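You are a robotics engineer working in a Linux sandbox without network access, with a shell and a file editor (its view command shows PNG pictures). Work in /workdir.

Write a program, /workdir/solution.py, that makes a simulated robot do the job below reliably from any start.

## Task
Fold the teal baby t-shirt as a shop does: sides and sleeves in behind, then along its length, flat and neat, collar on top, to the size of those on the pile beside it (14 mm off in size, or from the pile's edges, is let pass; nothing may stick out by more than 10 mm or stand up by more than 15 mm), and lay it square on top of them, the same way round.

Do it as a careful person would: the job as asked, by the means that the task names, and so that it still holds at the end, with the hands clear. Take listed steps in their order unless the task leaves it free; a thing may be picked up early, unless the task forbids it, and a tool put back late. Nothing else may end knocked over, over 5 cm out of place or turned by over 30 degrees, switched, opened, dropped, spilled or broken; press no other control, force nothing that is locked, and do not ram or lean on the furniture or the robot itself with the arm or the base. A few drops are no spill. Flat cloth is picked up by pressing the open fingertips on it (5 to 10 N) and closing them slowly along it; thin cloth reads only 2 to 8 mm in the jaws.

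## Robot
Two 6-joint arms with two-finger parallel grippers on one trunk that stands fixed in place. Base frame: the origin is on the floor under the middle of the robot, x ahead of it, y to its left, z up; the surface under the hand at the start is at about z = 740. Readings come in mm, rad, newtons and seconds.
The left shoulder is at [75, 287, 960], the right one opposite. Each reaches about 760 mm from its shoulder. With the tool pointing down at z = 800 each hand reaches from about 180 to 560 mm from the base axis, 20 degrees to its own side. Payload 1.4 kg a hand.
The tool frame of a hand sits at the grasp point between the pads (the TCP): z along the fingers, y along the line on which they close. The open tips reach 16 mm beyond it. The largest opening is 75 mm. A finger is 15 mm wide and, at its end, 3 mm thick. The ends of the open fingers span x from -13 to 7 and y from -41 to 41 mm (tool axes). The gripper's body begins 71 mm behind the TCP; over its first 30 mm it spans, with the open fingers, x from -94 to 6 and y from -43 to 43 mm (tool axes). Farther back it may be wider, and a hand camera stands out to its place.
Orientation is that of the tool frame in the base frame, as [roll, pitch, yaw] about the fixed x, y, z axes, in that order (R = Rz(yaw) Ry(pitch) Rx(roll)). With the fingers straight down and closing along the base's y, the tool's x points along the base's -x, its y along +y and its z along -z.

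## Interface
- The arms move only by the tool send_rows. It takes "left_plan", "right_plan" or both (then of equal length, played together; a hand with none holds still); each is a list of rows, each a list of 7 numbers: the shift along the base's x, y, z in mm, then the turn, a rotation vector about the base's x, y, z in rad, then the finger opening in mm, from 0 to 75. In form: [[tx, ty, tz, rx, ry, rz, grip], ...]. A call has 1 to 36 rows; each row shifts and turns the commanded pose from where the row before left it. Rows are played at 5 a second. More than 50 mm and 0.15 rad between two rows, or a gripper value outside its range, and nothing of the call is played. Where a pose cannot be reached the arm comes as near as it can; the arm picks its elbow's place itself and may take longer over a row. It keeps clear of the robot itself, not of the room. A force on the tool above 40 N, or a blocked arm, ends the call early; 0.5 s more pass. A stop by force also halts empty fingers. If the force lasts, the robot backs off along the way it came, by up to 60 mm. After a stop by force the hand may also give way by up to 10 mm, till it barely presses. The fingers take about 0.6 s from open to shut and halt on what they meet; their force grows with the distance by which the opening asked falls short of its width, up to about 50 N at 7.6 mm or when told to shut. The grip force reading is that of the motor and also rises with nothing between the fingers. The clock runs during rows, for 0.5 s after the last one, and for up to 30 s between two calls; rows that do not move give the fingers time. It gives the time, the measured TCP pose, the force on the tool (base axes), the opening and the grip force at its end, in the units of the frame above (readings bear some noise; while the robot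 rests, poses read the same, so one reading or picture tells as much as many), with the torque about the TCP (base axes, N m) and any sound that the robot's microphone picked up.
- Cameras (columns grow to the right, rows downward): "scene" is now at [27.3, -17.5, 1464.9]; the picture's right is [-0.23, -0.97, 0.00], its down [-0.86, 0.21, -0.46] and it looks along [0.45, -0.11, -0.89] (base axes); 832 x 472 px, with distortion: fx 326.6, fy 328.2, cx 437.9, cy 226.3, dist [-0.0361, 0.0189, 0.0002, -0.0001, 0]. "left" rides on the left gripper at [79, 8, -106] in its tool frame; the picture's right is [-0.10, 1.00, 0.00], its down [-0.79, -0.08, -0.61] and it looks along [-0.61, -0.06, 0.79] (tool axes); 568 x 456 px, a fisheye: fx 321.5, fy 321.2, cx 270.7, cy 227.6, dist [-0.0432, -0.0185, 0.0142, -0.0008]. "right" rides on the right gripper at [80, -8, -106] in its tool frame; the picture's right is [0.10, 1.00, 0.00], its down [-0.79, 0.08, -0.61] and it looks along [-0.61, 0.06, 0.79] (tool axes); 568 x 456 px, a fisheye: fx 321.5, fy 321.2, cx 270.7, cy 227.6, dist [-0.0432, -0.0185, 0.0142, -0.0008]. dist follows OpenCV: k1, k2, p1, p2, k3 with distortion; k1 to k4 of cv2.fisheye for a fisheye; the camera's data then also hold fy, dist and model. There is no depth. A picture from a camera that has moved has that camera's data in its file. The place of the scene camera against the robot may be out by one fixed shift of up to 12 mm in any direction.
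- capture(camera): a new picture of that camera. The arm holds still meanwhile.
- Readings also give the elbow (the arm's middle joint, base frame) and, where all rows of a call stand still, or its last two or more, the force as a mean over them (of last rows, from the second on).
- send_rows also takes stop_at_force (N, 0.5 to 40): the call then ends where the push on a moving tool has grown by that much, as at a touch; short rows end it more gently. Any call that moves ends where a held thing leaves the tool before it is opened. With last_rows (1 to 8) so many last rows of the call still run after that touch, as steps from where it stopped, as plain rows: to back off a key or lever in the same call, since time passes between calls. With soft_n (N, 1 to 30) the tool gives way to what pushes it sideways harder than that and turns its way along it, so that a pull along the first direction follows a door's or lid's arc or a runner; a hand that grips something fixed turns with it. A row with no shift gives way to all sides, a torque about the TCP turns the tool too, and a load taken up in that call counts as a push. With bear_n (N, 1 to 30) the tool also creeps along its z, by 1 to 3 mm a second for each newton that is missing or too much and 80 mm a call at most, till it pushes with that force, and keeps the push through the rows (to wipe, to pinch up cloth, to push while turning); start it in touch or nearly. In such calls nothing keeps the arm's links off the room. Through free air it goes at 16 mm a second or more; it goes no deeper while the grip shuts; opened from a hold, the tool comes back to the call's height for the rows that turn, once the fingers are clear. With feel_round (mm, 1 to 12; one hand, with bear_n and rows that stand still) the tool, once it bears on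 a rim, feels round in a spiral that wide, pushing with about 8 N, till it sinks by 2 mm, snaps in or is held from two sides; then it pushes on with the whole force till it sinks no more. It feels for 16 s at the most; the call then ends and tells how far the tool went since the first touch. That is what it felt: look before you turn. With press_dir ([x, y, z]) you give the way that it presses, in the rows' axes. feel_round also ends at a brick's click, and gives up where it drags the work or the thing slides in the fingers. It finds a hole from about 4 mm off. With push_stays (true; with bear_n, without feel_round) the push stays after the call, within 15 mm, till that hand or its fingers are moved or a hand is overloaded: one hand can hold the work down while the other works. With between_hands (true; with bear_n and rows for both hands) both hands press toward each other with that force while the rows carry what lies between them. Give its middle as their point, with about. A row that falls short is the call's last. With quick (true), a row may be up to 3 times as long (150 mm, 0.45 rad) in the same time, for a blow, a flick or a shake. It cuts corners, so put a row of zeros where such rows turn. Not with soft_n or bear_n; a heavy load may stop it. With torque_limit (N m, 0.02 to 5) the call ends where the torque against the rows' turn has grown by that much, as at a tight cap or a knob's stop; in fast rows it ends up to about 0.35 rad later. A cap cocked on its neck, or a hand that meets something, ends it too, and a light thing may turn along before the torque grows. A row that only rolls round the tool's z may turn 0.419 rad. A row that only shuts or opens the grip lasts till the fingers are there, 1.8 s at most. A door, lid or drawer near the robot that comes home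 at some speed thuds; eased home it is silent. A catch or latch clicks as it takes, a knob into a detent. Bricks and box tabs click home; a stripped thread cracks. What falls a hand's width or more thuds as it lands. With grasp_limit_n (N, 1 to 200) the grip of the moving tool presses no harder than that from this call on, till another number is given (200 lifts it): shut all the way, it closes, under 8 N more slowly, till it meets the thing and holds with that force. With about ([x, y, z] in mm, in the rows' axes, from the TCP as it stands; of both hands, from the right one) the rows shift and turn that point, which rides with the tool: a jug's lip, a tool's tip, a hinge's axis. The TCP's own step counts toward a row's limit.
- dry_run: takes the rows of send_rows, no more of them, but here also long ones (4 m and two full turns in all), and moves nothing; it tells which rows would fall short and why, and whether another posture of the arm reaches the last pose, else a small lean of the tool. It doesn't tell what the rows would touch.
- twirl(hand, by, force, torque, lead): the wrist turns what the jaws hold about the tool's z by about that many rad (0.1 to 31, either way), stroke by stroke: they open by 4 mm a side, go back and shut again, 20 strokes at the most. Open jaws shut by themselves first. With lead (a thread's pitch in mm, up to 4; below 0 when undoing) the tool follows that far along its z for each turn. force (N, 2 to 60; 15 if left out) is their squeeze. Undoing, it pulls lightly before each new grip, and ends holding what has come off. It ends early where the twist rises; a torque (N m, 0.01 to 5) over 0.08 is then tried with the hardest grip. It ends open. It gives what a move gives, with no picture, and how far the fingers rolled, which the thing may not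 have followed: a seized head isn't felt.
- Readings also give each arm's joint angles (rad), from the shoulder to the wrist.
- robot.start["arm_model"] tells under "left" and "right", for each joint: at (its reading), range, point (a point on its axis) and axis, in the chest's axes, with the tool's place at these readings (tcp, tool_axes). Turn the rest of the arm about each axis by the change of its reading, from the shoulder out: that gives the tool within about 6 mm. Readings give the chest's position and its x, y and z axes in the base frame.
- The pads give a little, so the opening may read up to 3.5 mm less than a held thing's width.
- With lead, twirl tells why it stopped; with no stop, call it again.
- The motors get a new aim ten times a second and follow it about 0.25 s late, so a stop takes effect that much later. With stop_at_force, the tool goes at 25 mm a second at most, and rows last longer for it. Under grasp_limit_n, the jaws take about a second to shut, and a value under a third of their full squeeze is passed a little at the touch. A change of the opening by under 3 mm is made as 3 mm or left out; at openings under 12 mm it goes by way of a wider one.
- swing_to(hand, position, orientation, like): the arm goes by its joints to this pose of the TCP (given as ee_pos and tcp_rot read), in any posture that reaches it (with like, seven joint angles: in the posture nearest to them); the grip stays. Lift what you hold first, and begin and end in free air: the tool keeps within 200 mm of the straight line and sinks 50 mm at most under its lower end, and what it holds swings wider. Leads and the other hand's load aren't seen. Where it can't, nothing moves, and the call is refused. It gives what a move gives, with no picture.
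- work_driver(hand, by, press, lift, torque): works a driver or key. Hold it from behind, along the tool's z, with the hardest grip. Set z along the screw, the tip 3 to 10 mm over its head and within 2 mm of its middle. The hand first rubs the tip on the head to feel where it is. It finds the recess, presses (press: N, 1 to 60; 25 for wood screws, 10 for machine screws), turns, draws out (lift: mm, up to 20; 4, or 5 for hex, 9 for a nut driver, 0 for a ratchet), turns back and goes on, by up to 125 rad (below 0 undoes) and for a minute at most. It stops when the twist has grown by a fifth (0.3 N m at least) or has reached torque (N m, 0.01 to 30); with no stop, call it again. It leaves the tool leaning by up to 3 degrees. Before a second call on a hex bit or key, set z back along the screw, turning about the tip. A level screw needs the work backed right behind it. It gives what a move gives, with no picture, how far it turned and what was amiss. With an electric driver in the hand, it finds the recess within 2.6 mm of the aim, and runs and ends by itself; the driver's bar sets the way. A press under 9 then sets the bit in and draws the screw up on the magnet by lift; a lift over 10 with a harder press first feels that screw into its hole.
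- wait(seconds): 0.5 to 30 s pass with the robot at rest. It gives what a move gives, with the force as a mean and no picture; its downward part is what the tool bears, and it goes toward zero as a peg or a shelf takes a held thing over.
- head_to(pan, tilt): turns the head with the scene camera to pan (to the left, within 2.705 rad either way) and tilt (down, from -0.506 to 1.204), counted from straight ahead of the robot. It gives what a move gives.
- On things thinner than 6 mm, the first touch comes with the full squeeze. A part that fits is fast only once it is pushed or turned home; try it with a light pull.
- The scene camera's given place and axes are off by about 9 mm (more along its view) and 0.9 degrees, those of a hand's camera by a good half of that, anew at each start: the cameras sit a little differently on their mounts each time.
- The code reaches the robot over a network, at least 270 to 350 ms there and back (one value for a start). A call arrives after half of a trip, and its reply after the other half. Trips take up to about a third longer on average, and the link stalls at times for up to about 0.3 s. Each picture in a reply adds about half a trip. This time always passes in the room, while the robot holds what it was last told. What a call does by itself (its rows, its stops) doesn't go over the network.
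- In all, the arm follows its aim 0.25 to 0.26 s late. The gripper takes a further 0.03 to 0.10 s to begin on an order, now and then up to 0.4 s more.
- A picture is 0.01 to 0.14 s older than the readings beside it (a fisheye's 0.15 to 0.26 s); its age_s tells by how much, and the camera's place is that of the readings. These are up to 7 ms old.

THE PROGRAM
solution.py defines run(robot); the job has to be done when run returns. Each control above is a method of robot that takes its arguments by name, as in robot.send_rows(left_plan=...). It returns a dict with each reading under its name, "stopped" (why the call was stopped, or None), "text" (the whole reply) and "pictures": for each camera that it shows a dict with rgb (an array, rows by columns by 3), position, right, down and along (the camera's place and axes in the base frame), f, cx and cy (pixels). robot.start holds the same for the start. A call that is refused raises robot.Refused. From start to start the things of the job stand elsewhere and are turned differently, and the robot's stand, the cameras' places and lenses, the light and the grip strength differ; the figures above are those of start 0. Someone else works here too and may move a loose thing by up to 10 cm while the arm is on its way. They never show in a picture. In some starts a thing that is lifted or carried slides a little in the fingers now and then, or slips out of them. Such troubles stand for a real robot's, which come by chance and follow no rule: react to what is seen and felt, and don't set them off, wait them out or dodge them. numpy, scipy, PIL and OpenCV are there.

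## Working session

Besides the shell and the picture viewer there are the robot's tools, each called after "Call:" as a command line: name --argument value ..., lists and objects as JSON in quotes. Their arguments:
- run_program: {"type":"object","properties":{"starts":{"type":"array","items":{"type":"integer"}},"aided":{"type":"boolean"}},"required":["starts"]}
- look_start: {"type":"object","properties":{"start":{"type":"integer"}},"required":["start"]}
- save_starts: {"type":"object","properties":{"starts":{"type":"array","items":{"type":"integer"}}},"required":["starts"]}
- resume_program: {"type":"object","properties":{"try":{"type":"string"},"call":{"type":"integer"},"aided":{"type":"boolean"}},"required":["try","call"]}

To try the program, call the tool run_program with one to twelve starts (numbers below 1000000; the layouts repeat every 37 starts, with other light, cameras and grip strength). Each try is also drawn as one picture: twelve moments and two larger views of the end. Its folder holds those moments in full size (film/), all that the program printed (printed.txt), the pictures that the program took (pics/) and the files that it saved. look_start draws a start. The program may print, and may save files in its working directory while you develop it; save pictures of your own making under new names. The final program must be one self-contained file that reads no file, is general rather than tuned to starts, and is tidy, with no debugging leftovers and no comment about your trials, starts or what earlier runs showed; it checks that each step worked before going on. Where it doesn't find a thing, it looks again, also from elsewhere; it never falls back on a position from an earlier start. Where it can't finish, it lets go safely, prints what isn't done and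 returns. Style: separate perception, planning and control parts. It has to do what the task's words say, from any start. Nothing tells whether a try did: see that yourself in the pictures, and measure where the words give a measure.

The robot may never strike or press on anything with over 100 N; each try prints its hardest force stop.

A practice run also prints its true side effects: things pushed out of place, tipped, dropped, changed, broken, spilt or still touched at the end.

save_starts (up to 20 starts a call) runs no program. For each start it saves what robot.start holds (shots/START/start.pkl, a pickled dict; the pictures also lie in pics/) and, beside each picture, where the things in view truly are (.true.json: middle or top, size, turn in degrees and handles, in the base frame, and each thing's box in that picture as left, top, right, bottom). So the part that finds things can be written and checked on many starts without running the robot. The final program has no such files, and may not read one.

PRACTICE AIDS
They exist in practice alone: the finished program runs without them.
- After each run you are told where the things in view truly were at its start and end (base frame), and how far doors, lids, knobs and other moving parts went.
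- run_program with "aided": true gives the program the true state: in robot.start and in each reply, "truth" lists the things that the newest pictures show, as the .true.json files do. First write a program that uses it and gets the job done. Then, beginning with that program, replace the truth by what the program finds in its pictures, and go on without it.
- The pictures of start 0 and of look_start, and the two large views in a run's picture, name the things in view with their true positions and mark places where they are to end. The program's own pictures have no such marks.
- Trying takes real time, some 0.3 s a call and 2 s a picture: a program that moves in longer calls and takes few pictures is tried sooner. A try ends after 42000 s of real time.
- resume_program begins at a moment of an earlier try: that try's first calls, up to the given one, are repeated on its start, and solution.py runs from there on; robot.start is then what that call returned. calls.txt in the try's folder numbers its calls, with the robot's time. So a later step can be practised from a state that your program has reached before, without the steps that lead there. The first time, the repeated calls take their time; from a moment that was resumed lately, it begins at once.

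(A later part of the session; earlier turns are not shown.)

```bash
cd /workdir/dev; ls; wc -l a_geom.py b_see.py c_kin.py d_plan.py e_ctl.py z_dbg.py j_job.py; cat all.sh; cat mk.sh; cat lg.sh
```

```text
a_geom.py
all.sh
b_see.py
c_kin.py
cal.pkl
cal.py
cal2.pkl
cal2.py
cal3.py
cal4.pkl
cal4.py
cal5.pkl
cal5.py
cal6.py
cal7.pkl
cal7.py
cal8.py
cam.py
d_plan.py
e_ctl.py
ed.py
fake.py
fit3.py
fit4.py
fitcol.py
fitcol2.py
fres.py
j_job.py
kin.py
layouts.json
lg.sh
lib.py
m.png
mk.sh
old2
old3
old4
old_c_kin12.py
old_d_plan12.py
old_exp11.py
old_exp12.py
old_exp8.py
old_exp9.py
show.py
six.py
summ.py
t.py
t2.py
t3.py
t4.py
t5.py
t6.py
t7.py
v.py
x_cal.py
x_exp.py
x_pin.py
x_probe.py
x_probe2.py
x_res.py
x_turn.py
z_dbg.py
z_lay.py
  176 a_geom.py
  349 b_see.py
  176 c_kin.py
  216 d_plan.py
  125 e_ctl.py
   52 z_dbg.py
  320 j_job.py
 1414 total
#!/bin/bash
cd /workdir/dev
(python3 fake.py $(seq 0 2 36) > /tmp/fa.txt 2>&1 &  python3 fake.py $(seq 1 2 35) > /tmp/fb.txt 2>&1; wait)
cat /tmp/fa.txt /tmp/fb.txt | grep -v "^The shirt is" | awk '/worst/{ if (substr($7,2)+0<1) printf "%s %s%s%s; ",$1,$7,$8,$9; next} {print}'; echo
for i in $(seq 0 36); do grep -h SPARE /tmp/fk/$i/log.txt | awk -v i=$i '$2<-1{printf "%s:%s %s %s %s; ",i,$2,$3,$4,$5}'; done; echo
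for i in $(seq 0 36); do echo -n "$i:"; grep -hE "SLID|SHORT [1-9]|Error" /tmp/fk/$i/log.txt | tr -d '\n' | sed -E 's/SLID//g; s/\.[0-9 ]//g; s/  */ /g'; echo -n " "; done
#!/bin/bash
cd /workdir/dev; cat "$@" > ../solution.py; python3 -m py_compile ../solution.py && echo built; date
#!/bin/bash
# lg.sh RUN START [pattern]
grep -E "${3:-HELD|FOLDED|PINCH|PACKET|PILE|SHOVED|ROLL|LAID|RESULT|FINAL|AGAIN|GIVE UP|STOP|REACH|Error}" /workdir/runs/$1_start$2/log.txt | sed -E 's/^ +//; s/\. /  /g; s/ +/ /g' | cut -c1-${W:-150}
```

```bash
cd /workdir/dev; export OMP_NUM_THREADS=1; (./all.sh > /tmp/all.out 2>&1 &) ; cat a_geom.py; cat j_job.py
```

```text
"""Folds a baby t-shirt as a shop does and lays it on the pile beside it.

The shirt lies face down with its collar away from the robot. The hands first look at it to learn where they really
are. They fold in one side, then the other, and bring the hem over to the collar. Two fingertips turn this packet round;
both hands turn it face up, take it by its sides and lay it on the pile, and one pats it flat.
Lengths are in mm, angles in rad.
"""
import time  # DEV
from collections import namedtuple
from copy import copy

import cv2
import numpy as np
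from scipy.ndimage import gaussian_filter1d, map_coordinates, minimum_filter1d
from scipy.optimize import least_squares
from scipy.spatial.transform import Rotation

# ---------------------------------------------------------------------------------------------------- geometry

HANDS = ("left", "right")
SIDE = {"left": 1.0, "right": -1.0}
UP = np.array([0.0, 0.0, 1.0])
TABLE_Z = 740.0
PILE_TOP = 40.0
TIP = np.array([2.0, 0.0, 16.0])
DEG = np.pi / 180
FINGERS_DOWN = np.diag([-1.0, 1.0, -1.0])


class Trouble(Exception):
    """The job cannot go on."""


class Again(Trouble):
    """A step did not work, but may be begun anew."""


def other(hand):
    return "right" if hand == "left" else "left"


def unit(v):
    return np.asarray(v, float) / np.maximum(np.linalg.norm(v, axis=-1, keepdims=True), 1e-9)


def dot(a, b):
    return (a * b).sum(-1, keepdims=True)


def level(xy):
    return np.array([xy[0], xy[1], 0.0])


def heading(angle):
    return np.array([np.cos(angle), np.sin(angle)])


def wrapped(angle):
    return (angle + np.pi) % (2 * np.pi) - np.pi


def closing_line(angles):
    return heading(angles[0] + np.pi / 2)


def at_height(xy, height):
    return np.array([xy[0], xy[1], TABLE_Z + height])


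def tool_axes(angles):
    """angles: yaw, lean, tilt. Fingers down, leant forward about the closing line, tilted left, then turned."""
    turns = np.asarray(angles, float)[..., [1, 2, 0]] * [-1, 1, 1]
    return Rotation.from_euler("yxz", turns).as_matrix() @ FINGERS_DOWN


def tool_angles(axes):
    return Rotation.from_matrix(axes @ FINGERS_DOWN).as_euler("yxz")[[2, 0, 1]] * [1, -1, 1]


def turn_between(a, b):
    return Rotation.from_matrix(b @ a.T).as_rotvec()


class Frame:
    """A place and heading on the table: u runs toward the collar, v to the left."""

    def __init__(self, origin, angle):
        self.origin, self.angle = np.array(origin[:2], float), float(angle)
        self.u, self.v = heading(angle), heading(angle + np.pi / 2)

    def turned(self, uv):
        uv = np.asarray(uv, float)
        return uv[..., :1] * self.u + uv[..., 1:2] * self.v

    def world(self, uv):
        return self.origin + self.turned(uv)

    def local(self, xy):
        d = np.asarray(xy, float)[..., :2] - self.origin
        return np.stack([d @ self.u, d @ self.v], -1)


class Pose:
    """The point between the fingertips, the tool's angles and the opening."""

    def __init__(self, tip, angles, grip):
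        self.tip, self.angles, self.grip = np.array(tip, float), np.array(angles, float), float(grip)
        self.axes = tool_axes(self.angles)

    @property
    def tcp(self):
        return self.tip - self.axes @ TIP

    def moved(self, shift=(0, 0, 0), grip=None):
        return Pose(self.tip + shift, self.angles, self.grip if grip is None else grip)

    def corrected(self, centre, shift, turn):
        """The tip goes round the centre and is then shifted; the hand keeps its angles."""
        return Pose([*Frame(centre + shift, turn).world(self.tip[:2] - centre), self.tip[2]], self.angles, self.grip)

    def toward(self, goal, share):
        return Pose(*(a + share * (b - a) for a, b in
                      ((self.tip, goal.tip), (self.angles, goal.angles), (self.grip, goal.grip))))


SHOULDER = {"left": np.array([60.0, 300.0, 960.0]), "right": np.array([60.0, -300.0, 960.0])}
UPPER_ARM, FOREARM = 264.0, 252.3


def slope(v, out):
    return np.arctan2(v[:, 2:], dot(v, out))


def arm_chain(hand, tips, axes):
    """For many poses of the tool: the directions of the six joints' axes from the shoulder out, and a point on each."""
    x, z = axes[:, :, 0], axes[:, :, 2]
    knuckle = tips - axes @ TIP - 44 * x - 169.9 * z
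    out = unit((knuckle - SHOULDER[hand]) * [1, 1, 0])
    across = np.cross(UP, out)
    link = unit(z - dot(z, across) * across)
    wrist, shoulder = knuckle - 70.4 * link, SHOULDER[hand] + 20 * out
    span = np.linalg.norm(wrist - shoulder, axis=1, keepdims=True)
    rise = slope(wrist - shoulder, out) + np.arccos(
        np.clip((UPPER_ARM ** 2 + span ** 2 - FOREARM ** 2) / (2 * UPPER_ARM * span), -1, 1))
    elbow = shoulder + UPPER_ARM * (np.cos(rise) * out + np.sin(rise) * UP)
    return (np.stack([UP + 0 * out, across, across, across, np.cross(across, link), z], 1),
            np.stack([shoulder - 20 * out, shoulder, elbow, wrist, knuckle, knuckle], 1))


def turned_joints(hand, tips, axes, turns):
    """The poses that the tool takes if every joint turns on by so much."""
    directions, points = arm_chain(hand, tips, axes)
    steps = Rotation.from_rotvec((directions * turns[:, None]).reshape(-1, 3)).as_matrix().reshape(-1, 6, 3, 3)
    for k in reversed(range(6)):
        tips = points[:, k] + np.einsum("nij,nj->ni", steps[:, k], tips - points[:, k])
        axes = steps[:, k] @ axes
    return tips, axes


class ArmError:
    """How an arm really stands against its readings: an offset of each joint, and a shift of the whole."""

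    def __init__(self, hand, turns=np.zeros(6), shift=np.zeros(3)):
        self.hand, self.turns, self.shift = hand, turns, shift

    def real(self, tips, axes):
        tips, axes = turned_joints(self.hand, tips, axes, self.turns)
        return tips + self.shift, axes

    def read(self, tips, axes):
        return turned_joints(self.hand, tips - self.shift, axes, -self.turns)


def convert(mapping, poses):
    tips, axes = mapping(np.array([p.tip for p in poses]), np.array([p.axes for p in poses]))
    return [Pose(tip, tool_angles(turned), p.grip) for tip, turned, p in zip(tips, axes, poses)]


# ----------------------------------------------------------------------------------------------------- the job

class Job:
    """frame: where the shirt lies. shape: its outline in that frame when it was last seen whole."""

    def __init__(self, robot):
        self.arms, self.eyes = Arms(robot), Eyes(robot)
        self.frame, self.shape = Frame((0, 0), 0), SHIRT
        self.crease = CREASE.copy()
        self.pile = self.size = None

    def steps(self):
        return [("finding the shirt", self.survey),
                ("making room for the hands", self.make_room),
                ("folding in the left side", lambda: self.fold_side("left")),
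                ("folding in the right side", lambda: self.fold_side("right")),
                ("folding the shirt along its length", self.fold_length),
                ("turning the shirt round", self.turn_round),
                ("turning the shirt face up", self.turn_over),
                ("laying the shirt on the pile", self.lay_on_pile),
                ("patting the shirt flat and square", self.finish)]

    def attempt(self, step):
        for tries_left in (2, 1, 0):
            try:
                return step()
            except Again as reason:
                DBG.p('AGAIN', reason)  # DEV
                if not tries_left:
                    raise Trouble(reason) from reason
                self.arms.back_off()

    # Looking

    def locate(self, height=4):
        """Finds the shirt as it was last left, wherever it now lies."""
        DBG.tag = 'locate'  # DEV
        patch = self.eyes.shirt(height)
        fit = place_shape(self.shape, patch, self.frame.angle)
        DBG.p('locate', self.frame.local(fit.frame.origin), fit.frame.angle / DEG, round(100 * fit.share))  # DEV
        if fit.share < 0.6:
            raise Trouble("the shirt does not lie as it should")
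        self.frame, self.shape = fit.frame, fit.frame.local(patch.outline)
        return patch

    def follow(self, height, unchanged, guess=None, reach=25):
        """Follows the shirt by that part of its rim which has kept its shape, while the arms hide some of it."""
        patch, guess = self.eyes.shirt(height), guess or self.frame
        fit = match(self.shape, patch.rim(unchanged(*guess.local(patch.points).T)), guess, reach, 0.14)
        DBG.p('follow', DBG.tag, self.frame.local(fit.frame.origin), (fit.frame.angle - self.frame.angle) / DEG, round(100 * fit.share))  # DEV
        self.frame = fit.frame if fit.share > 0.6 else guess
        return patch

    def check_unmoved(self, height):
        DBG.tag = 'hover'  # DEV
        patch = self.eyes.glance(is_teal, height)[1]
        if patch and len(patch.points) > 100:
            share = (abs(distance_map(self.shape)(self.frame.local(patch.points))) < 9).mean()
            DBG.p('unmoved', round(100 * share), len(patch.points))  # DEV
            if share < 0.6:
                raise Again("the shirt has moved")

    def survey(self):
        """Finds the shirt and the table, and from the hands' pictures of the shirt where the hands really are."""
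        arms, eyes = self.arms, self.eyes
        arms.park()
        DBG.tag = 'start'  # DEV
        frame, (far, right) = eyes.flat_shirt()
        arms.room = Room(far - 20, right + 10, arms.room.errors)
        sightings = [eyes.sighting("scene")]
        DBG.tag = 'cal'  # DEV
        for hand in HANDS:
            for lookout in LOOKOUTS:
                path = plan_moves(arms.room, {hand: lookout_move(hand, arms.aim[hand], frame, lookout)}, still=arms.aim)[hand]
                if arms.room.least_spare({hand: path[len(path) // 3:]}) > -3:
                    arms.move({hand: path[1:] + path[-1:] * 2})
                    sightings.append(eyes.sighting(hand, arms.read(hand)))
            arms.park([hand])
        calibration, share = calibrate(sightings, frame)
        DBG.p('CALIBRATED', len(sightings), round(100 * share), *[e.turns / DEG for e in calibration.errors.values()])  # DEV
        if share < 0.85 or min(sum(s.camera == hand for s in sightings) for hand in HANDS) < 3:
            raise Again("the pictures of the shirt do not agree")
        eyes.calibration = calibration
        DBG.tag = 'start'  # DEV
        self.frame, edges = eyes.flat_shirt()
        arms.room = Room(*edges, calibration.errors)
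        DBG.p('room', edges, self.frame.origin, self.frame.angle / DEG)  # DEV

    # Taking hold

    def take(self, grabs, height):
        """Each hand pinches, deeper each time, until its jaws read enough cloth. height: that of the shirt's rim."""
        arms, empty = self.arms, grabs
        arms.hover({h: grab.closing()[0] for h, grab in grabs.items()}, 26)
        self.check_unmoved(height)
        for attempt in range(3):
            if attempt:
                for grab in empty.values():
                    grab.bite_deeper()
                arms.move({h: grab.letting_go(arms.aim[h]) for h, grab in empty.items()})
            arms.pinch(empty)
            DBG.pinched(self, empty, attempt)  # DEV
            empty = {h: grab for h, grab in empty.items()
                     if not grab.cloth.holds * (1 - 0.15 * attempt) <= arms.opening(h) < 18}
            if not empty:
                return
        raise Again("the fingers get no hold of the cloth")

    # Folding

    def fold_side(self, side):
        arms, k = self.arms, SIDE[side]
        self.locate()

        def other_side(u, v):
            return k * v < 45

        loose = self.crease + [5, 8]
        paths = arms.plan(side_moves(side, self.frame, loose), 28, 45)
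        grabs = {h: Grab(self.frame.world(uv), -k * self.frame.v, paths[h][0].angles, self.frame.world(SHIRT), SINGLE)
                 for h, (uv, _) in side_holds(side).items()}
        self.take(grabs, 3)
        DBG.tag = 'pinched'  # DEV
        self.follow(4, other_side)
        arms.carry(arms.plan(side_moves(side, self.frame, loose, arms.aim), 24))
        DBG.tag = 'held'  # DEV
        excess = self.follow(4, other_side).crease(self.frame, side) - self.crease
        DBG.p('HELD', side, 'wish', self.crease, 'excess', excess, [arms.opening(h) for h in grabs])  # DEV
        arms.play(arms.plan(tightening_moves(side, self.frame, excess, arms.aim), 10))
        arms.release(grabs, 22, 22)
        DBG.tag = 'folded'  # DEV
        patch = self.follow(4, other_side)
        shape, crease = self.frame.local(patch.outline), patch.crease(self.frame, side)
        DBG.p('FOLDED', side, crease, 'max', (k * shape[:, 1]).max())  # DEV
        if (k * shape[:, 1]).max() > 110 or np.isnan(crease).any():
            raise Again("the side has not stayed folded")
        self.shape, self.crease = shape, np.clip(2 * CREASE - crease, CREASE - 8, CREASE + 10)

    def slide(self, spots, shift, support=0.0):
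        """Fingertips press on the cloth at these spots and take it along."""
        arms = self.arms
        arms.press_along({h: pressing_track(at_height(self.frame.world(uv), support + 5), self.frame.angle, shift)
                          for h, uv in spots.items()}, 4)
        arms.park(spots)
        DBG.p('SLID', shift)  # DEV

    def make_room(self):
        """A hem close to the robot leaves the hands no room: the shirt is drawn away by its shoulders."""
        self.locate()
        too_near = NEAREST_HEM - self.frame.world([[0, 70], [0, -70]])[:, 0].min()
        if too_near > 8:
            self.slide({h: (290, SIDE[h] * 85) for h in HANDS}, too_near * self.frame.u)

    def take_end(self, frame, shape, cloth, tilt, height):
        """Both hands take the corners of the shirt's nearer end."""
        holds = end_holds(shape, cloth)
        paths = self.arms.plan(end_stances(frame, holds, tilt))
        grabs = {h: Grab(frame.world(holds[h]), frame.u, paths[h][0].angles, frame.world(shape), cloth) for h in HANDS}
        self.take(grabs, height)
        return grabs, {h: frame.local(grab.spot) for h, grab in grabs.items()}

    def fold_length(self):
        """The hem is lifted, which draws the collar into reach, and laid over to it."""
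        arms = self.arms
        patch = self.locate()
        frame = self.frame = match(STRIP, patch.rim(), self.frame, 20, 0.1).frame
        self.shape = frame.local(patch.outline)
        grabs, holds = self.take_end(frame, self.shape, HEM, 4, 4)
        back = frame.world([HEM.bite, 0])[0] - 255
        tops = {h: at_height(frame.world(uv + [-back, 2 * SIDE[h]]), 124) for h, uv in holds.items()}
        arms.carry(arms.plan(end_lifts(frame, arms.aim, tops), 30))
        DBG.tag = 'drawn'  # DEV
        self.follow(4, lambda u, v: u > 200, Frame(frame.world([-back - 55, 0]), frame.angle), 50)
        goals = {h: np.array([HEM_GOAL - u, v + 4 * SIDE[h]]) for h, (u, v) in holds.items()}
        run = HEM_GOAL / 2 - HEM.bite
        arms.carry(arms.plan(end_lays(self.frame, arms.aim, goals, run, 0.9 * run, 15), 32, 20))
        DBG.look(self, 'hemheld')  # DEV
        arms.release(grabs, 26, 22)
        self.check_packet()

    # Stacking

    def find_packet(self, support=0.0):
        DBG.tag = 'packet'  # DEV
        self.frame, self.shape = self.eyes.packet(support, self.frame.angle)
        self.size = np.ptp(self.shape, axis=0)
        DBG.p('PACKET', self.frame.origin, self.frame.angle / DEG, self.size)  # DEV

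    def check_packet(self):
        self.find_packet()
        if abs(self.size - PILE_SIZE).max() > 35:
            raise (Again if self.size[0] > 320 else Trouble)("the shirt has not come out at the size of the pile")

    def turn_round(self):
        """Turns the folded shirt's collar toward the robot, at a place where both hands can get at it."""
        arms, hand = self.arms, "left"
        DBG.tag = 'pile'  # DEV
        place = flipping_place(self.eyes.pile())
        goal = Frame(place.origin, place.angle + np.pi)
        for _ in range(3):
            self.find_packet()
            if abs(wrapped(goal.angle - self.frame.angle)) < 16 * DEG and np.linalg.norm(goal.origin - self.frame.origin) < 35:
                return
            arms.press_along({hand: turning_track(self.frame, goal)}, 4)
            arms.park([hand])
            self.frame = goal
        raise Trouble("the folded shirt does not turn under the fingers")

    def turn_over(self):
        """The folded shirt is lifted by its shoulders and its hem together, and laid down on its other face."""
        arms = self.arms
        DBG.tag = 'pile'  # DEV
        place = flipping_place(self.eyes.pile())
        self.find_packet()
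        frame, shape = Frame(self.frame.origin, wrapped(self.frame.angle - np.pi)), -self.shape
        grabs, holds = self.take_end(frame, shape, PACKET, 35, 10)
        goals = {h: np.array([-u, v + 2 * SIDE[h]]) for h, (u, v) in holds.items()}
        tops = {h: at_height(place.world(uv - [165, 0]), 175) for h, uv in goals.items()}
        arms.carry(arms.plan(end_lifts(place, arms.aim, tops), 25))
        DBG.look(self, 'hanging'); DBG.look(self, 'hanging', 'left')  # DEV
        arms.carry(arms.plan(end_lays(place, arms.aim, goals, 165, 160, 25), 22, 20))
        DBG.look(self, 'flipheld')  # DEV
        arms.release(grabs, 28, 24)
        self.frame = place
        self.check_packet()

    def lay_on_pile(self):
        arms = self.arms
        DBG.tag = 'pile'  # DEV
        self.pile = self.eyes.pile()
        DBG.p('PILE', self.pile.origin, self.pile.angle / DEG)  # DEV
        self.find_packet()
        packet, outline = self.frame, self.frame.world(self.shape)
        holds = edge_holds(self.shape, self.pile)
        paths, short = plan_carry(arms.room, packet, holds, self.pile)
        DBG.spare(arms.room, paths); DBG.p('SHORT', short)  # DEV
        grabs = {h: Grab(packet.world(holds[h]), -SIDE[h] * packet.v, paths[h][0].angles, outline, PACKET) for h in HANDS}
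        self.take(grabs, 10)
        for grab in grabs.values():
            grab.sense *= -1
        DBG.tag = 'scooped'  # DEV
        if (abs(self.pile.local(self.eyes.pile_outline())) - PILE_SIZE / 2).max() > 12:
            arms.release(grabs, 24, 30)
            raise Again("the pile has moved")
        paths = {h: [arms.aim[h]] + path[1:] for h, path in paths.items()}
        arms.carry(paths)
        self.straighten({h: path[-3:] for h, path in paths.items()}, short)
        if short:
            arms.release({"right": grabs.pop("right")}, 24, 30)
            self.draw_on(short)
        arms.release(grabs, 24, 30)

    def error_on_pile(self):
        """Where the shirt lies in the pile's frame, and how it is turned against it."""
        DBG.tag = 'laid'  # DEV
        self.frame, self.shape = self.eyes.packet(PILE_TOP, self.pile.angle)
        self.size = np.ptp(self.shape, axis=0)
        DBG.p('LAID', self.pile.local(self.frame.origin), (self.frame.angle - self.pile.angle) / DEG, self.size)  # DEV
        return self.pile.local(self.frame.origin), self.frame.angle - self.pile.angle

    def straighten(self, descents, short):
        """Looks at the shirt while it is still held, and if need be raises it and lays it down anew."""
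        for _ in range(2):
            off, turned = self.error_on_pile()
            off = np.clip(off * [1, not short], -30, 30)
            if np.linalg.norm(off) < 4 and abs(turned) < 2.5 * DEG:
                return
            lifts = {h: path[-2::-1] for h, path in descents.items()}
            descents = {h: [p.corrected(self.frame.origin, -self.pile.turned(off), -turned) for p in path]
                        for h, path in descents.items()}
            if not self.arms.play({h: lifts[h] + path + path[-1:] for h, path in descents.items()}):
                self.arms.play({h: path[-1:] * 2 for h, path in descents.items()})
                return

    def draw_on(self, short):
        """The left hand alone draws the shirt the rest of the way onto the pile."""
        arms, hand = self.arms, "left"
        DBG.look(self, 'laid')  # DEV
        step = short - 10
        for _ in range(3):
            arms.carry(arms.plan({hand: drawing_move(arms.aim[hand], step * self.pile.v)}, 10))
            step = -self.error_on_pile()[0][1]
            if step < 3:
                return

    def finish(self):
        arms, hand = self.arms, "left"
        if np.linalg.norm(self.error_on_pile()[0]) > 50:
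            raise Trouble("the shirt does not lie on the pile")
        DBG.p('RESULT')  # DEV
        for uv in ((35, 38), (35, -38), (-55, -38), (-55, 38)):
            spot = at_height(self.frame.world(uv), PILE_TOP + 11)
            arms.press_along({hand: pressing_track(spot, self.frame.angle, opening=45)}, 6)
        arms.park([hand])
        self.error_on_pile()
        seen = self.pile.local(self.frame.world(self.shape))
        off = max(abs(np.append(seen.max(0), -seen.min(0)) - np.tile(PILE_SIZE / 2, 2)).max(), abs(self.size - PILE_SIZE).max())
        DBG.p('FINAL', seen.min(0), seen.max(0), 'off', off)  # DEV
        DBG.end(self)  # DEV
        if off > 14:
            raise Trouble(f"it lies on the pile, but is {off:.0f} mm off the pile's size or edges")


def run(robot):
    DBG.begin(robot)  # DEV
    job = Job(robot)
    steps = job.steps()
    for done, (_, step) in enumerate(steps):
        try:
            job.attempt(step)
        except (Trouble, robot.Refused) as reason:
            DBG.p('GIVE UP', reason)  # DEV
            job.arms.back_off()
            print(f"Not done: {', '.join(name for name, _ in steps[done:])} ({reason}).")
            return
        except Exception:  # DEV
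            import traceback; DBG.p(traceback.format_exc()); print('crashed'); return  # DEV
    print("The shirt is folded and lies on the pile.")
```

```bash
cd /workdir/dev; cat b_see.py
```

```text
# -------------------------------------------------------------------------------------------------- perception

def mirrored(half):
    half = np.array(half, float)
    return np.vstack([half, half[::-1] * [1, -1]])


SHIRT = mirrored([(0, 134.5), (206, 134.5), (191, 173), (260, 216), (267, 214), (301, 158), (345.5, 56), (355, 45),
                  (344, 22), (342, 8)])
STRIP = mirrored([(0, 80), (336, 81.5), (346, 54), (354, 45), (345, 22)])
FOLDED = mirrored([(-90, 0), (-86, 62), (-64, 70), (-19, 78), (51, 81), (68, 74), (74, 52), (82, 44), (75, 25)])
PILE_SIZE = np.array([178.0, 163.0])
TABLE_AREA = (100, -420), (880, 650)
HEAD_POSES = (0.2, 1.05), (0.55, 1.0), (-0.2, 1.0)


class View:
    """A picture and the camera that took it."""

    def __init__(self, picture):
        self.rgb = cv2.GaussianBlur(picture["rgb"].astype(np.float32), (0, 0), 0.6)
        self.place = np.array(picture["position"], float)
        self.axes = np.array([picture[name] for name in ("right", "down", "along")], float)
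        self.lens = picture

    def pixels(self, points):
        x, y, z = np.moveaxis((np.asarray(points, float) - self.place) @ self.axes.T, -1, 0)
        k = self.lens["dist"]
        if self.lens["model"] == "fisheye":
            radius = np.maximum(np.hypot(x, y), 1e-9)
            angle = np.arctan2(radius, z)
            scale = angle * np.polyval([k[3], k[2], k[1], k[0], 1], angle ** 2) / radius
            u, v = x * scale, y * scale
        else:
            a, b = x / np.maximum(z, 1.0), y / np.maximum(z, 1.0)
            square = a * a + b * b
            scale = np.polyval([k[4], k[1], k[0], 1], square)
            u = a * scale + 2 * k[2] * a * b + k[3] * (square + 2 * a * a)
            v = b * scale + 2 * k[3] * a * b + k[2] * (square + 2 * b * b)
        return np.stack([self.lens["cx"] + self.lens["f"] * u, self.lens["cy"] + self.lens["fy"] * v], -1)

    def fingertip_offset(self, pose):
        """A hand camera sits a little off its stated place: the fingertips in its picture tell how far, or None."""
        def seen(points):
            return self.pixels(pose.tcp + np.array(points, float) @ pose.axes.T)

        stencil = np.zeros(self.rgb.shape[:2], np.float32)
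        for margin, weight in ((3.0, -1.0), (0.0, 1.0)):
            for side in (1, -1):
                wedge = [(6, -margin, 11 + 2 * margin), (6, 2.5 + margin, 11 + 2 * margin),
                         (6, 10 + margin, -11), (-2, -margin, -8)]
                corners = seen([(x, side * (pose.grip / 2 + y), z) for x, y, z in wedge])
                cv2.fillPoly(stencil, [np.round(corners * 16).astype(np.int32)], weight, shift=4)
        left, top, wide, tall = cv2.boundingRect((stencil != 0).astype(np.uint8))
        slack = 26
        window = self.rgb[top - slack:top + tall + slack, left - slack:left + wide + slack]
        plain = ~is_teal(window)
        dark = plain & (window[..., 0] < np.percentile(window[..., 0][plain], [10, 90]).mean())
        score = cv2.matchTemplate(dark.astype(np.float32), stencil[top:top + tall, left:left + wide], cv2.TM_CCORR)
        _, best, _, shift = cv2.minMaxLoc(cv2.GaussianBlur(score, (0, 0), 1.0))
        if best < 0.45 * (stencil > 0).sum():
            return None
        return (slack - np.array(shift)) * np.linalg.norm(pose.tip - self.place) / self.lens["f"]


def tealness(rgb):
    return (rgb[..., 1] - rgb[..., 0]) / (rgb[..., 1] + rgb[..., 0] + 8)


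def warmth(rgb):
    return (rgb[..., 0] - rgb[..., 2]) / (rgb[..., 0] + rgb[..., 2] + 8)


def is_teal(rgb):
    return (tealness(rgb) > 0.1) & (warmth(rgb) < -0.05)


def is_yellow(rgb):
    green = (2 * rgb[..., 1] - rgb[..., 0] - rgb[..., 2]) / (rgb.sum(-1) + 12)
    return (green > 0.055) & (warmth(rgb) > 0.2)


class Patch:
    """A coloured thing seen from above: the outline of its largest piece, and the points and outward normals of
    all its rim that is its own and not that of an arm in front of it."""

    def __init__(self, outline, points, normals):
        self.outline, self.points, self.normals = outline, points, normals
        self.centre = centroid(outline)

    def rim(self, keep=slice(None)):
        return self.points[keep], self.normals[keep]

    def box(self, angle):
        """The frame of the smallest box around it, headed as near to this angle as may be."""
        middle, _, degrees = cv2.minAreaRect(self.outline.astype(np.float32))
        return Frame(middle, angle + wrapped(4 * (degrees * DEG - angle)) / 4)

    def crease(self, frame, side):
        """How far one side's edge lies from the shirt's middle, near the hem and near the shoulder (nan if hidden)."""
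        u, v = (frame.local(self.points) * [1, SIDE[side]]).T
        on_edge = (SIDE[side] * self.normals @ frame.v > 0.9) & (v > 40)
        stretches = [v[on_edge & (low < u) & (u < high)] for low, high in ((8, 100), (235, 325))]
        return np.array([np.median(found) if len(found) > 10 else np.nan for found in stretches])


def outward(outline):
    return unit(np.roll(outline, -4, 0) - np.roll(outline, 4, 0))[:, ::-1] * [-1, 1]


def centroid(polygon):
    moments = cv2.moments(polygon.astype(np.float32))
    return np.array([moments["m10"], moments["m01"]]) / moments["m00"]


class TopView:
    """The level plane at one height, redrawn from a view at a pixel a millimetre."""

    def __init__(self, view, low, high, height):
        self.low = np.round(low)
        x, y = np.meshgrid(np.arange(self.low[0], high[0]), np.arange(self.low[1], high[1]))
        where = view.pixels(np.dstack([x, y, np.full_like(x, TABLE_Z + height)])).astype(np.float32)
        self.rgb = cv2.remap(view.rgb, where, None, cv2.INTER_LINEAR)

    def colour(self, points):
        where = (np.asarray(points) - self.low).astype(np.float32)
        return cv2.remap(self.rgb, where.reshape(1, -1, 2), None, cv2.INTER_LINEAR).reshape(where.shape[:-1] + (3,))

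    def patch(self, is_colour):
        mask = cv2.morphologyEx(is_colour(self.rgb).astype(np.uint8), cv2.MORPH_OPEN, np.ones((3, 3), np.uint8))
        contours = cv2.findContours(mask, cv2.RETR_EXTERNAL, cv2.CHAIN_APPROX_NONE)[0]
        pieces = []
        for contour in sorted(contours, key=cv2.contourArea, reverse=True):
            if cv2.contourArea(contour) > (300 if pieces else 1500):
                points = gaussian_filter1d(contour[:, 0] + self.low, 1.5, axis=0, mode="wrap")
                normals = outward(points)
                pieces.append((points + 0.5 * normals, normals))
        if not pieces:
            return None
        points, normals = map(np.vstack, zip(*pieces))
        beyond = self.colour(points + 5.5 * normals)
        wood = ((warmth(beyond) > max(0.55 * np.percentile(warmth(beyond), 80), 0.08))
                & (beyond[:, 0] > 0.5 * np.percentile(beyond[:, 0], 80)))
        own = minimum_filter1d(wood, 7, mode="wrap")
        return Patch(pieces[0][0], points[own], normals[own])


Fit = namedtuple("Fit", "frame share scale")


def distance_map(shape):
    """A function that tells how far points lie outside a polygon."""
    low = np.floor(shape.min(0)) - 100
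    inside = np.zeros((2 * np.ptp(shape, axis=0) + 400).astype(int)[::-1], np.uint8)
    cv2.fillPoly(inside, [np.round((shape - low) * 32).astype(np.int32)], 1, shift=4)
    depth = cv2.distanceTransform(1 - inside, cv2.DIST_L2, 5) - cv2.distanceTransform(inside, cv2.DIST_L2, 5)
    depth = cv2.GaussianBlur(depth.astype(float) / 2, (0, 0), 1.5)
    return lambda uv, order=1: map_coordinates(depth, np.moveaxis(2 * (uv - low), -1, 0)[::-1], order=order, mode="nearest")


def match(shape, rim, guess, reach, turn, scale=0.0):
    """The frame in which a polygon best fits a rim, near a guess, and the share of the rim that then fits."""
    if len(rim[0]) < 30:
        return Fit(guess, 0.0, 1.0)
    outside = distance_map(shape)
    every = max(len(rim[0]) // 120, 1)
    points, normals = rim[0][::every], rim[1][::every]
    probes = guess.local(np.vstack([points + 3 * normals, points - 3 * normals]))
    wanted, pivot = np.repeat([3.0, -3.0], len(points)), probes.mean(0)

    def misfit(x, order):
        x = np.atleast_2d(x)[:, None]
        d = (probes - pivot) * (1 + x[..., 3:4])
        cos, sin = np.cos(x[..., 2]), np.sin(x[..., 2])
        turned = np.stack([cos * d[..., 0] - sin * d[..., 1], sin * d[..., 0] + cos * d[..., 1]], -1)
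        return outside(pivot + x[..., :2] + turned, order) - wanted

    steps = np.arange(-(reach // 5), reach // 5 + 1) * 5.0
    turns = np.arange(-(turn // 0.07), turn // 0.07 + 1) * 0.07
    tries = np.stack(np.meshgrid(steps, steps, turns, [0.0]), -1).reshape(-1, 4)
    doubt = np.array([reach, reach, turn, max(scale, 1e-5)]) / 4
    costs = np.minimum(misfit(tries, 0) ** 2, 64).mean(1) + 0.1 * ((tries / doubt) ** 2).sum(1)
    x = least_squares(lambda x: np.append(misfit(x, 1)[0], x / doubt), tries[np.argmin(costs)],
                      bounds=(-5 * doubt, 5 * doubt), loss="soft_l1", f_scale=2.0, x_scale=doubt, max_nfev=25).x
    frame = Frame((0, 0), guess.angle - x[2])
    frame.origin = guess.world(pivot) - frame.world(pivot + x[:2])
    return Fit(frame, float((abs(misfit(x, 1)) < 4).mean()), 1 + x[3])


def table_edges(top, middle):
    """The table's far and right edges: where the wood's colour ends, beyond the things that lie on it."""
    wood = np.where(is_teal(top.rgb) | is_yellow(top.rgb), np.nan, warmth(top.rgb))
    column, row = np.round(middle - top.low).astype(int)

    def drop(lines):
        profile = np.ma.median(np.ma.masked_invalid(lines), axis=0).filled(np.nanmedian(lines))
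        return int(np.argmin(gaussian_filter1d(profile, 4, order=1)))

    far = column + drop(wood[max(row - 150, 0):row + 300:6, column:])
    right = row - drop(wood[row::-1, max(far - 260, 0):far - 20:6].T)
    return top.low[0] + far, top.low[1] + right


Sighting = namedtuple("Sighting", "camera view pose")  # pose: as the hand that bears the camera reads it

# How far things may be off: an arm's joints, and a camera's place and axes (along and about its own axes).
JOINT_DOUBT = np.array([0.6, 0.7, 1.0, 3.5, 2.5, 2.5]) * DEG
MOUNT_DOUBT = {"scene": np.array([10, 10, 12, DEG, DEG, DEG]),
               **dict.fromkeys(HANDS, np.array([4, 4, 6, 0.5 * DEG, 0.5 * DEG, 0.4 * DEG]))}


class Calibration:
    """Where the arms and the cameras really are. It is made from 36 numbers, each in units of its doubt."""

    def __init__(self, x=np.zeros(36)):
        self.mounts = {camera: doubt * x[6 * k:6 * k + 6] for k, (camera, doubt) in enumerate(MOUNT_DOUBT.items())}
        self.errors = {}
        for hand, y in zip(HANDS, x[18:].reshape(2, 9)):
            # An arm reads its place best with the fingers down, straight ahead of its shoulder; there it only sags.
            ahead, turns = SHOULDER[hand] + [405, 0, -100], JOINT_DOUBT * y[:6]
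            astray = turned_joints(hand, ahead[None], FINGERS_DOWN[None], turns)[0][0] - ahead
            self.errors[hand] = ArmError(hand, turns, [3, 0, -4] + 2.5 * y[6:] - astray)

    def cameras(self, camera, sightings):
        """The real places and axes of one camera in some of its pictures."""
        places, axes = np.array([s.view.place for s in sightings]), np.array([s.view.axes for s in sightings])
        places = places + self.mounts[camera][:3] @ axes
        axes = Rotation.from_rotvec(-self.mounts[camera][3:]).as_matrix() @ axes
        if camera not in HANDS:
            return places, axes
        tips, tools = np.array([s.pose.tip for s in sightings]), np.array([s.pose.axes for s in sightings])
        real_tips, real_tools = self.errors[camera].real(tips, tools)
        turns = real_tools @ tools.swapaxes(1, 2)
        return real_tips + np.einsum("nij,nj->ni", turns, places - tips), axes @ turns.swapaxes(1, 2)

    def view(self, sighting):
        view = copy(sighting.view)
        (view.place,), (view.axes,) = self.cameras(sighting.camera, [sighting])
        return view


def rim_rays(view, centre):
    """The lines of sight to the flat shirt's rim in the camera's axes, and how much each is to be trusted."""
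    patch = TopView(view, centre - 340, centre + 340, 2).patch(is_teal)
    points = np.array([at_height(xy, 2) for xy in patch.points[::6]] if patch else []).reshape(-1, 3)
    pixels = view.pixels(points)
    rays = points[((pixels > 6) & (pixels < np.array(view.rgb.shape[1::-1]) - 7)).all(1)] - view.place
    return unit(rays) @ view.axes.T, 1 / (1 + (rays ** 2).sum(1) / abs(rays[:, 2]) / 250)


def fingertip_misfit(calibration, hand, sightings, offsets):
    """A hand camera's mount must agree with where it sees the fingertips."""
    if not offsets:
        return np.zeros(2)
    tip = sightings[0].view.axes @ (sightings[0].pose.tip - sightings[0].view.place)
    shift = calibration.mounts[hand][:3] + np.cross(calibration.mounts[hand][3:], tip)
    return (shift[:2] - tip[:2] / tip[2] * shift[2] - np.median(offsets, 0)) / 0.7


def calibrate(sightings, guess):
    """The calibration under which all pictures show the flat shirt in one place, and the share of its rim that fits."""
    groups = {camera: [s for s in sightings if s.camera == camera] for camera in MOUNT_DOUBT}
    rims = {camera: [rim_rays(s.view, guess.world([175, 0])) for s in group] for camera, group in groups.items()}
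    weights = np.concatenate([weight for rim in rims.values() for _, weight in rim])
    offsets = {h: [o for o in (s.view.fingertip_offset(s.pose) for s in groups[h]) if o is not None] for h in HANDS}
    outside = distance_map(SHIRT)

    def unpack(x):
        return Calibration(x[3:]), Frame(guess.origin + 20 * x[:2], guess.angle + 2 * DEG * x[2])

    def misfit(calibration, frame):
        points = []
        for camera, group in groups.items():
            for place, axes, (rays, _) in zip(*calibration.cameras(camera, group), rims[camera]):
                rays = rays @ axes
                points.append(place + rays * (TABLE_Z + 2 - place[2]) / rays[:, 2:])
        return outside(frame.local(np.vstack(points)))

    def residuals(x, blur):
        calibration, frame = unpack(x)
        off = misfit(calibration, frame) * weights / blur
        return np.concatenate([x, np.sign(off) * np.sqrt(np.log1p(off ** 2))]
                              + [fingertip_misfit(calibration, h, groups[h], offsets[h]) for h in HANDS])

    x = np.zeros(39)
    for blur in (12, 4, 1):
        x = least_squares(residuals, x, args=(blur,), max_nfev=15, ftol=1e-3).x
    return Calibration(x[3:]), float((abs(misfit(*unpack(x))) < 4).mean())


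class Eyes:
    """Takes the pictures and finds the shirt and the pile in them."""

    def __init__(self, robot):
        self.robot, self.calibration = robot, Calibration()
        robot.head_to(pan=HEAD_POSES[0][0], tilt=HEAD_POSES[0][1])

    def sighting(self, camera, pose=None):
        return Sighting(camera, View(DBG.snap(self.robot, camera)["pictures"][camera]), pose)  # DEV
        return Sighting(camera, View(self.robot.capture(camera=camera)["pictures"][camera]), pose)

    def glance(self, is_colour, height):
        """The scene picture, and the patch of this colour in it if there is one."""
        view = self.calibration.view(self.sighting("scene"))
        return view, TopView(view, *TABLE_AREA, height).patch(is_colour)

    def find(self, is_colour, height, name):
        """Like a glance, but the head turns elsewhere if the thing isn't there."""
        for pan, tilt in HEAD_POSES[1:] + HEAD_POSES[:1]:
            view, patch = self.glance(is_colour, height)
            if patch:
                return view, patch
            self.robot.head_to(pan=pan, tilt=tilt)
        raise Trouble(f"the {name} is not to be seen")

    def shirt(self, height):
        return self.find(is_teal, height, "teal shirt")[1]

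    def flat_shirt(self):
        """The frame of the shirt as it lies open, and the table's edges."""
        view, patch = self.find(is_teal, 2, "teal shirt")
        fit = match(SHIRT, patch.rim(), Frame(patch.centre - centroid(SHIRT), 0), 30, 0.6, 0.2)
        if fit.share < 0.7:
            raise Trouble("the shirt does not lie flat and open")
        return fit.frame, table_edges(TopView(view, *TABLE_AREA, 0), patch.centre)

    def packet(self, support, angle):
        """The folded shirt's frame and outline. It is thick, most of all at its fold: where its rim faces the camera,
        that is seen near its foot, elsewhere near its top."""
        view, patch = self.find(is_teal, support + 8, "teal shirt")
        rays = (patch.outline - view.place[:2]) / (view.place[2] - TABLE_Z - support)
        rise = np.interp(patch.box(angle).local(patch.outline)[:, :1], (-80, 80), (18, 4))
        patch.outline = patch.outline - rays * rise * (dot(outward(patch.outline), rays) > 0)
        frame = patch.box(angle)
        return frame, frame.local(patch.outline)

    def pile_outline(self):
        return self.find(is_yellow, PILE_TOP - 8, "pile")[1].outline

    def pile(self):
        outline = self.pile_outline()
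        return match(FOLDED, (outline, outward(outline)), Frame(centroid(outline), 0), 10, 0.8).frame


def place_shape(shape, patch, angle):
    """Fits a shape to a patch that is seen whole, wherever it lies."""
    return match(shape, patch.rim(), Frame(patch.centre - Frame((0, 0), angle).world(centroid(shape)), angle), 25, 0.3)
```

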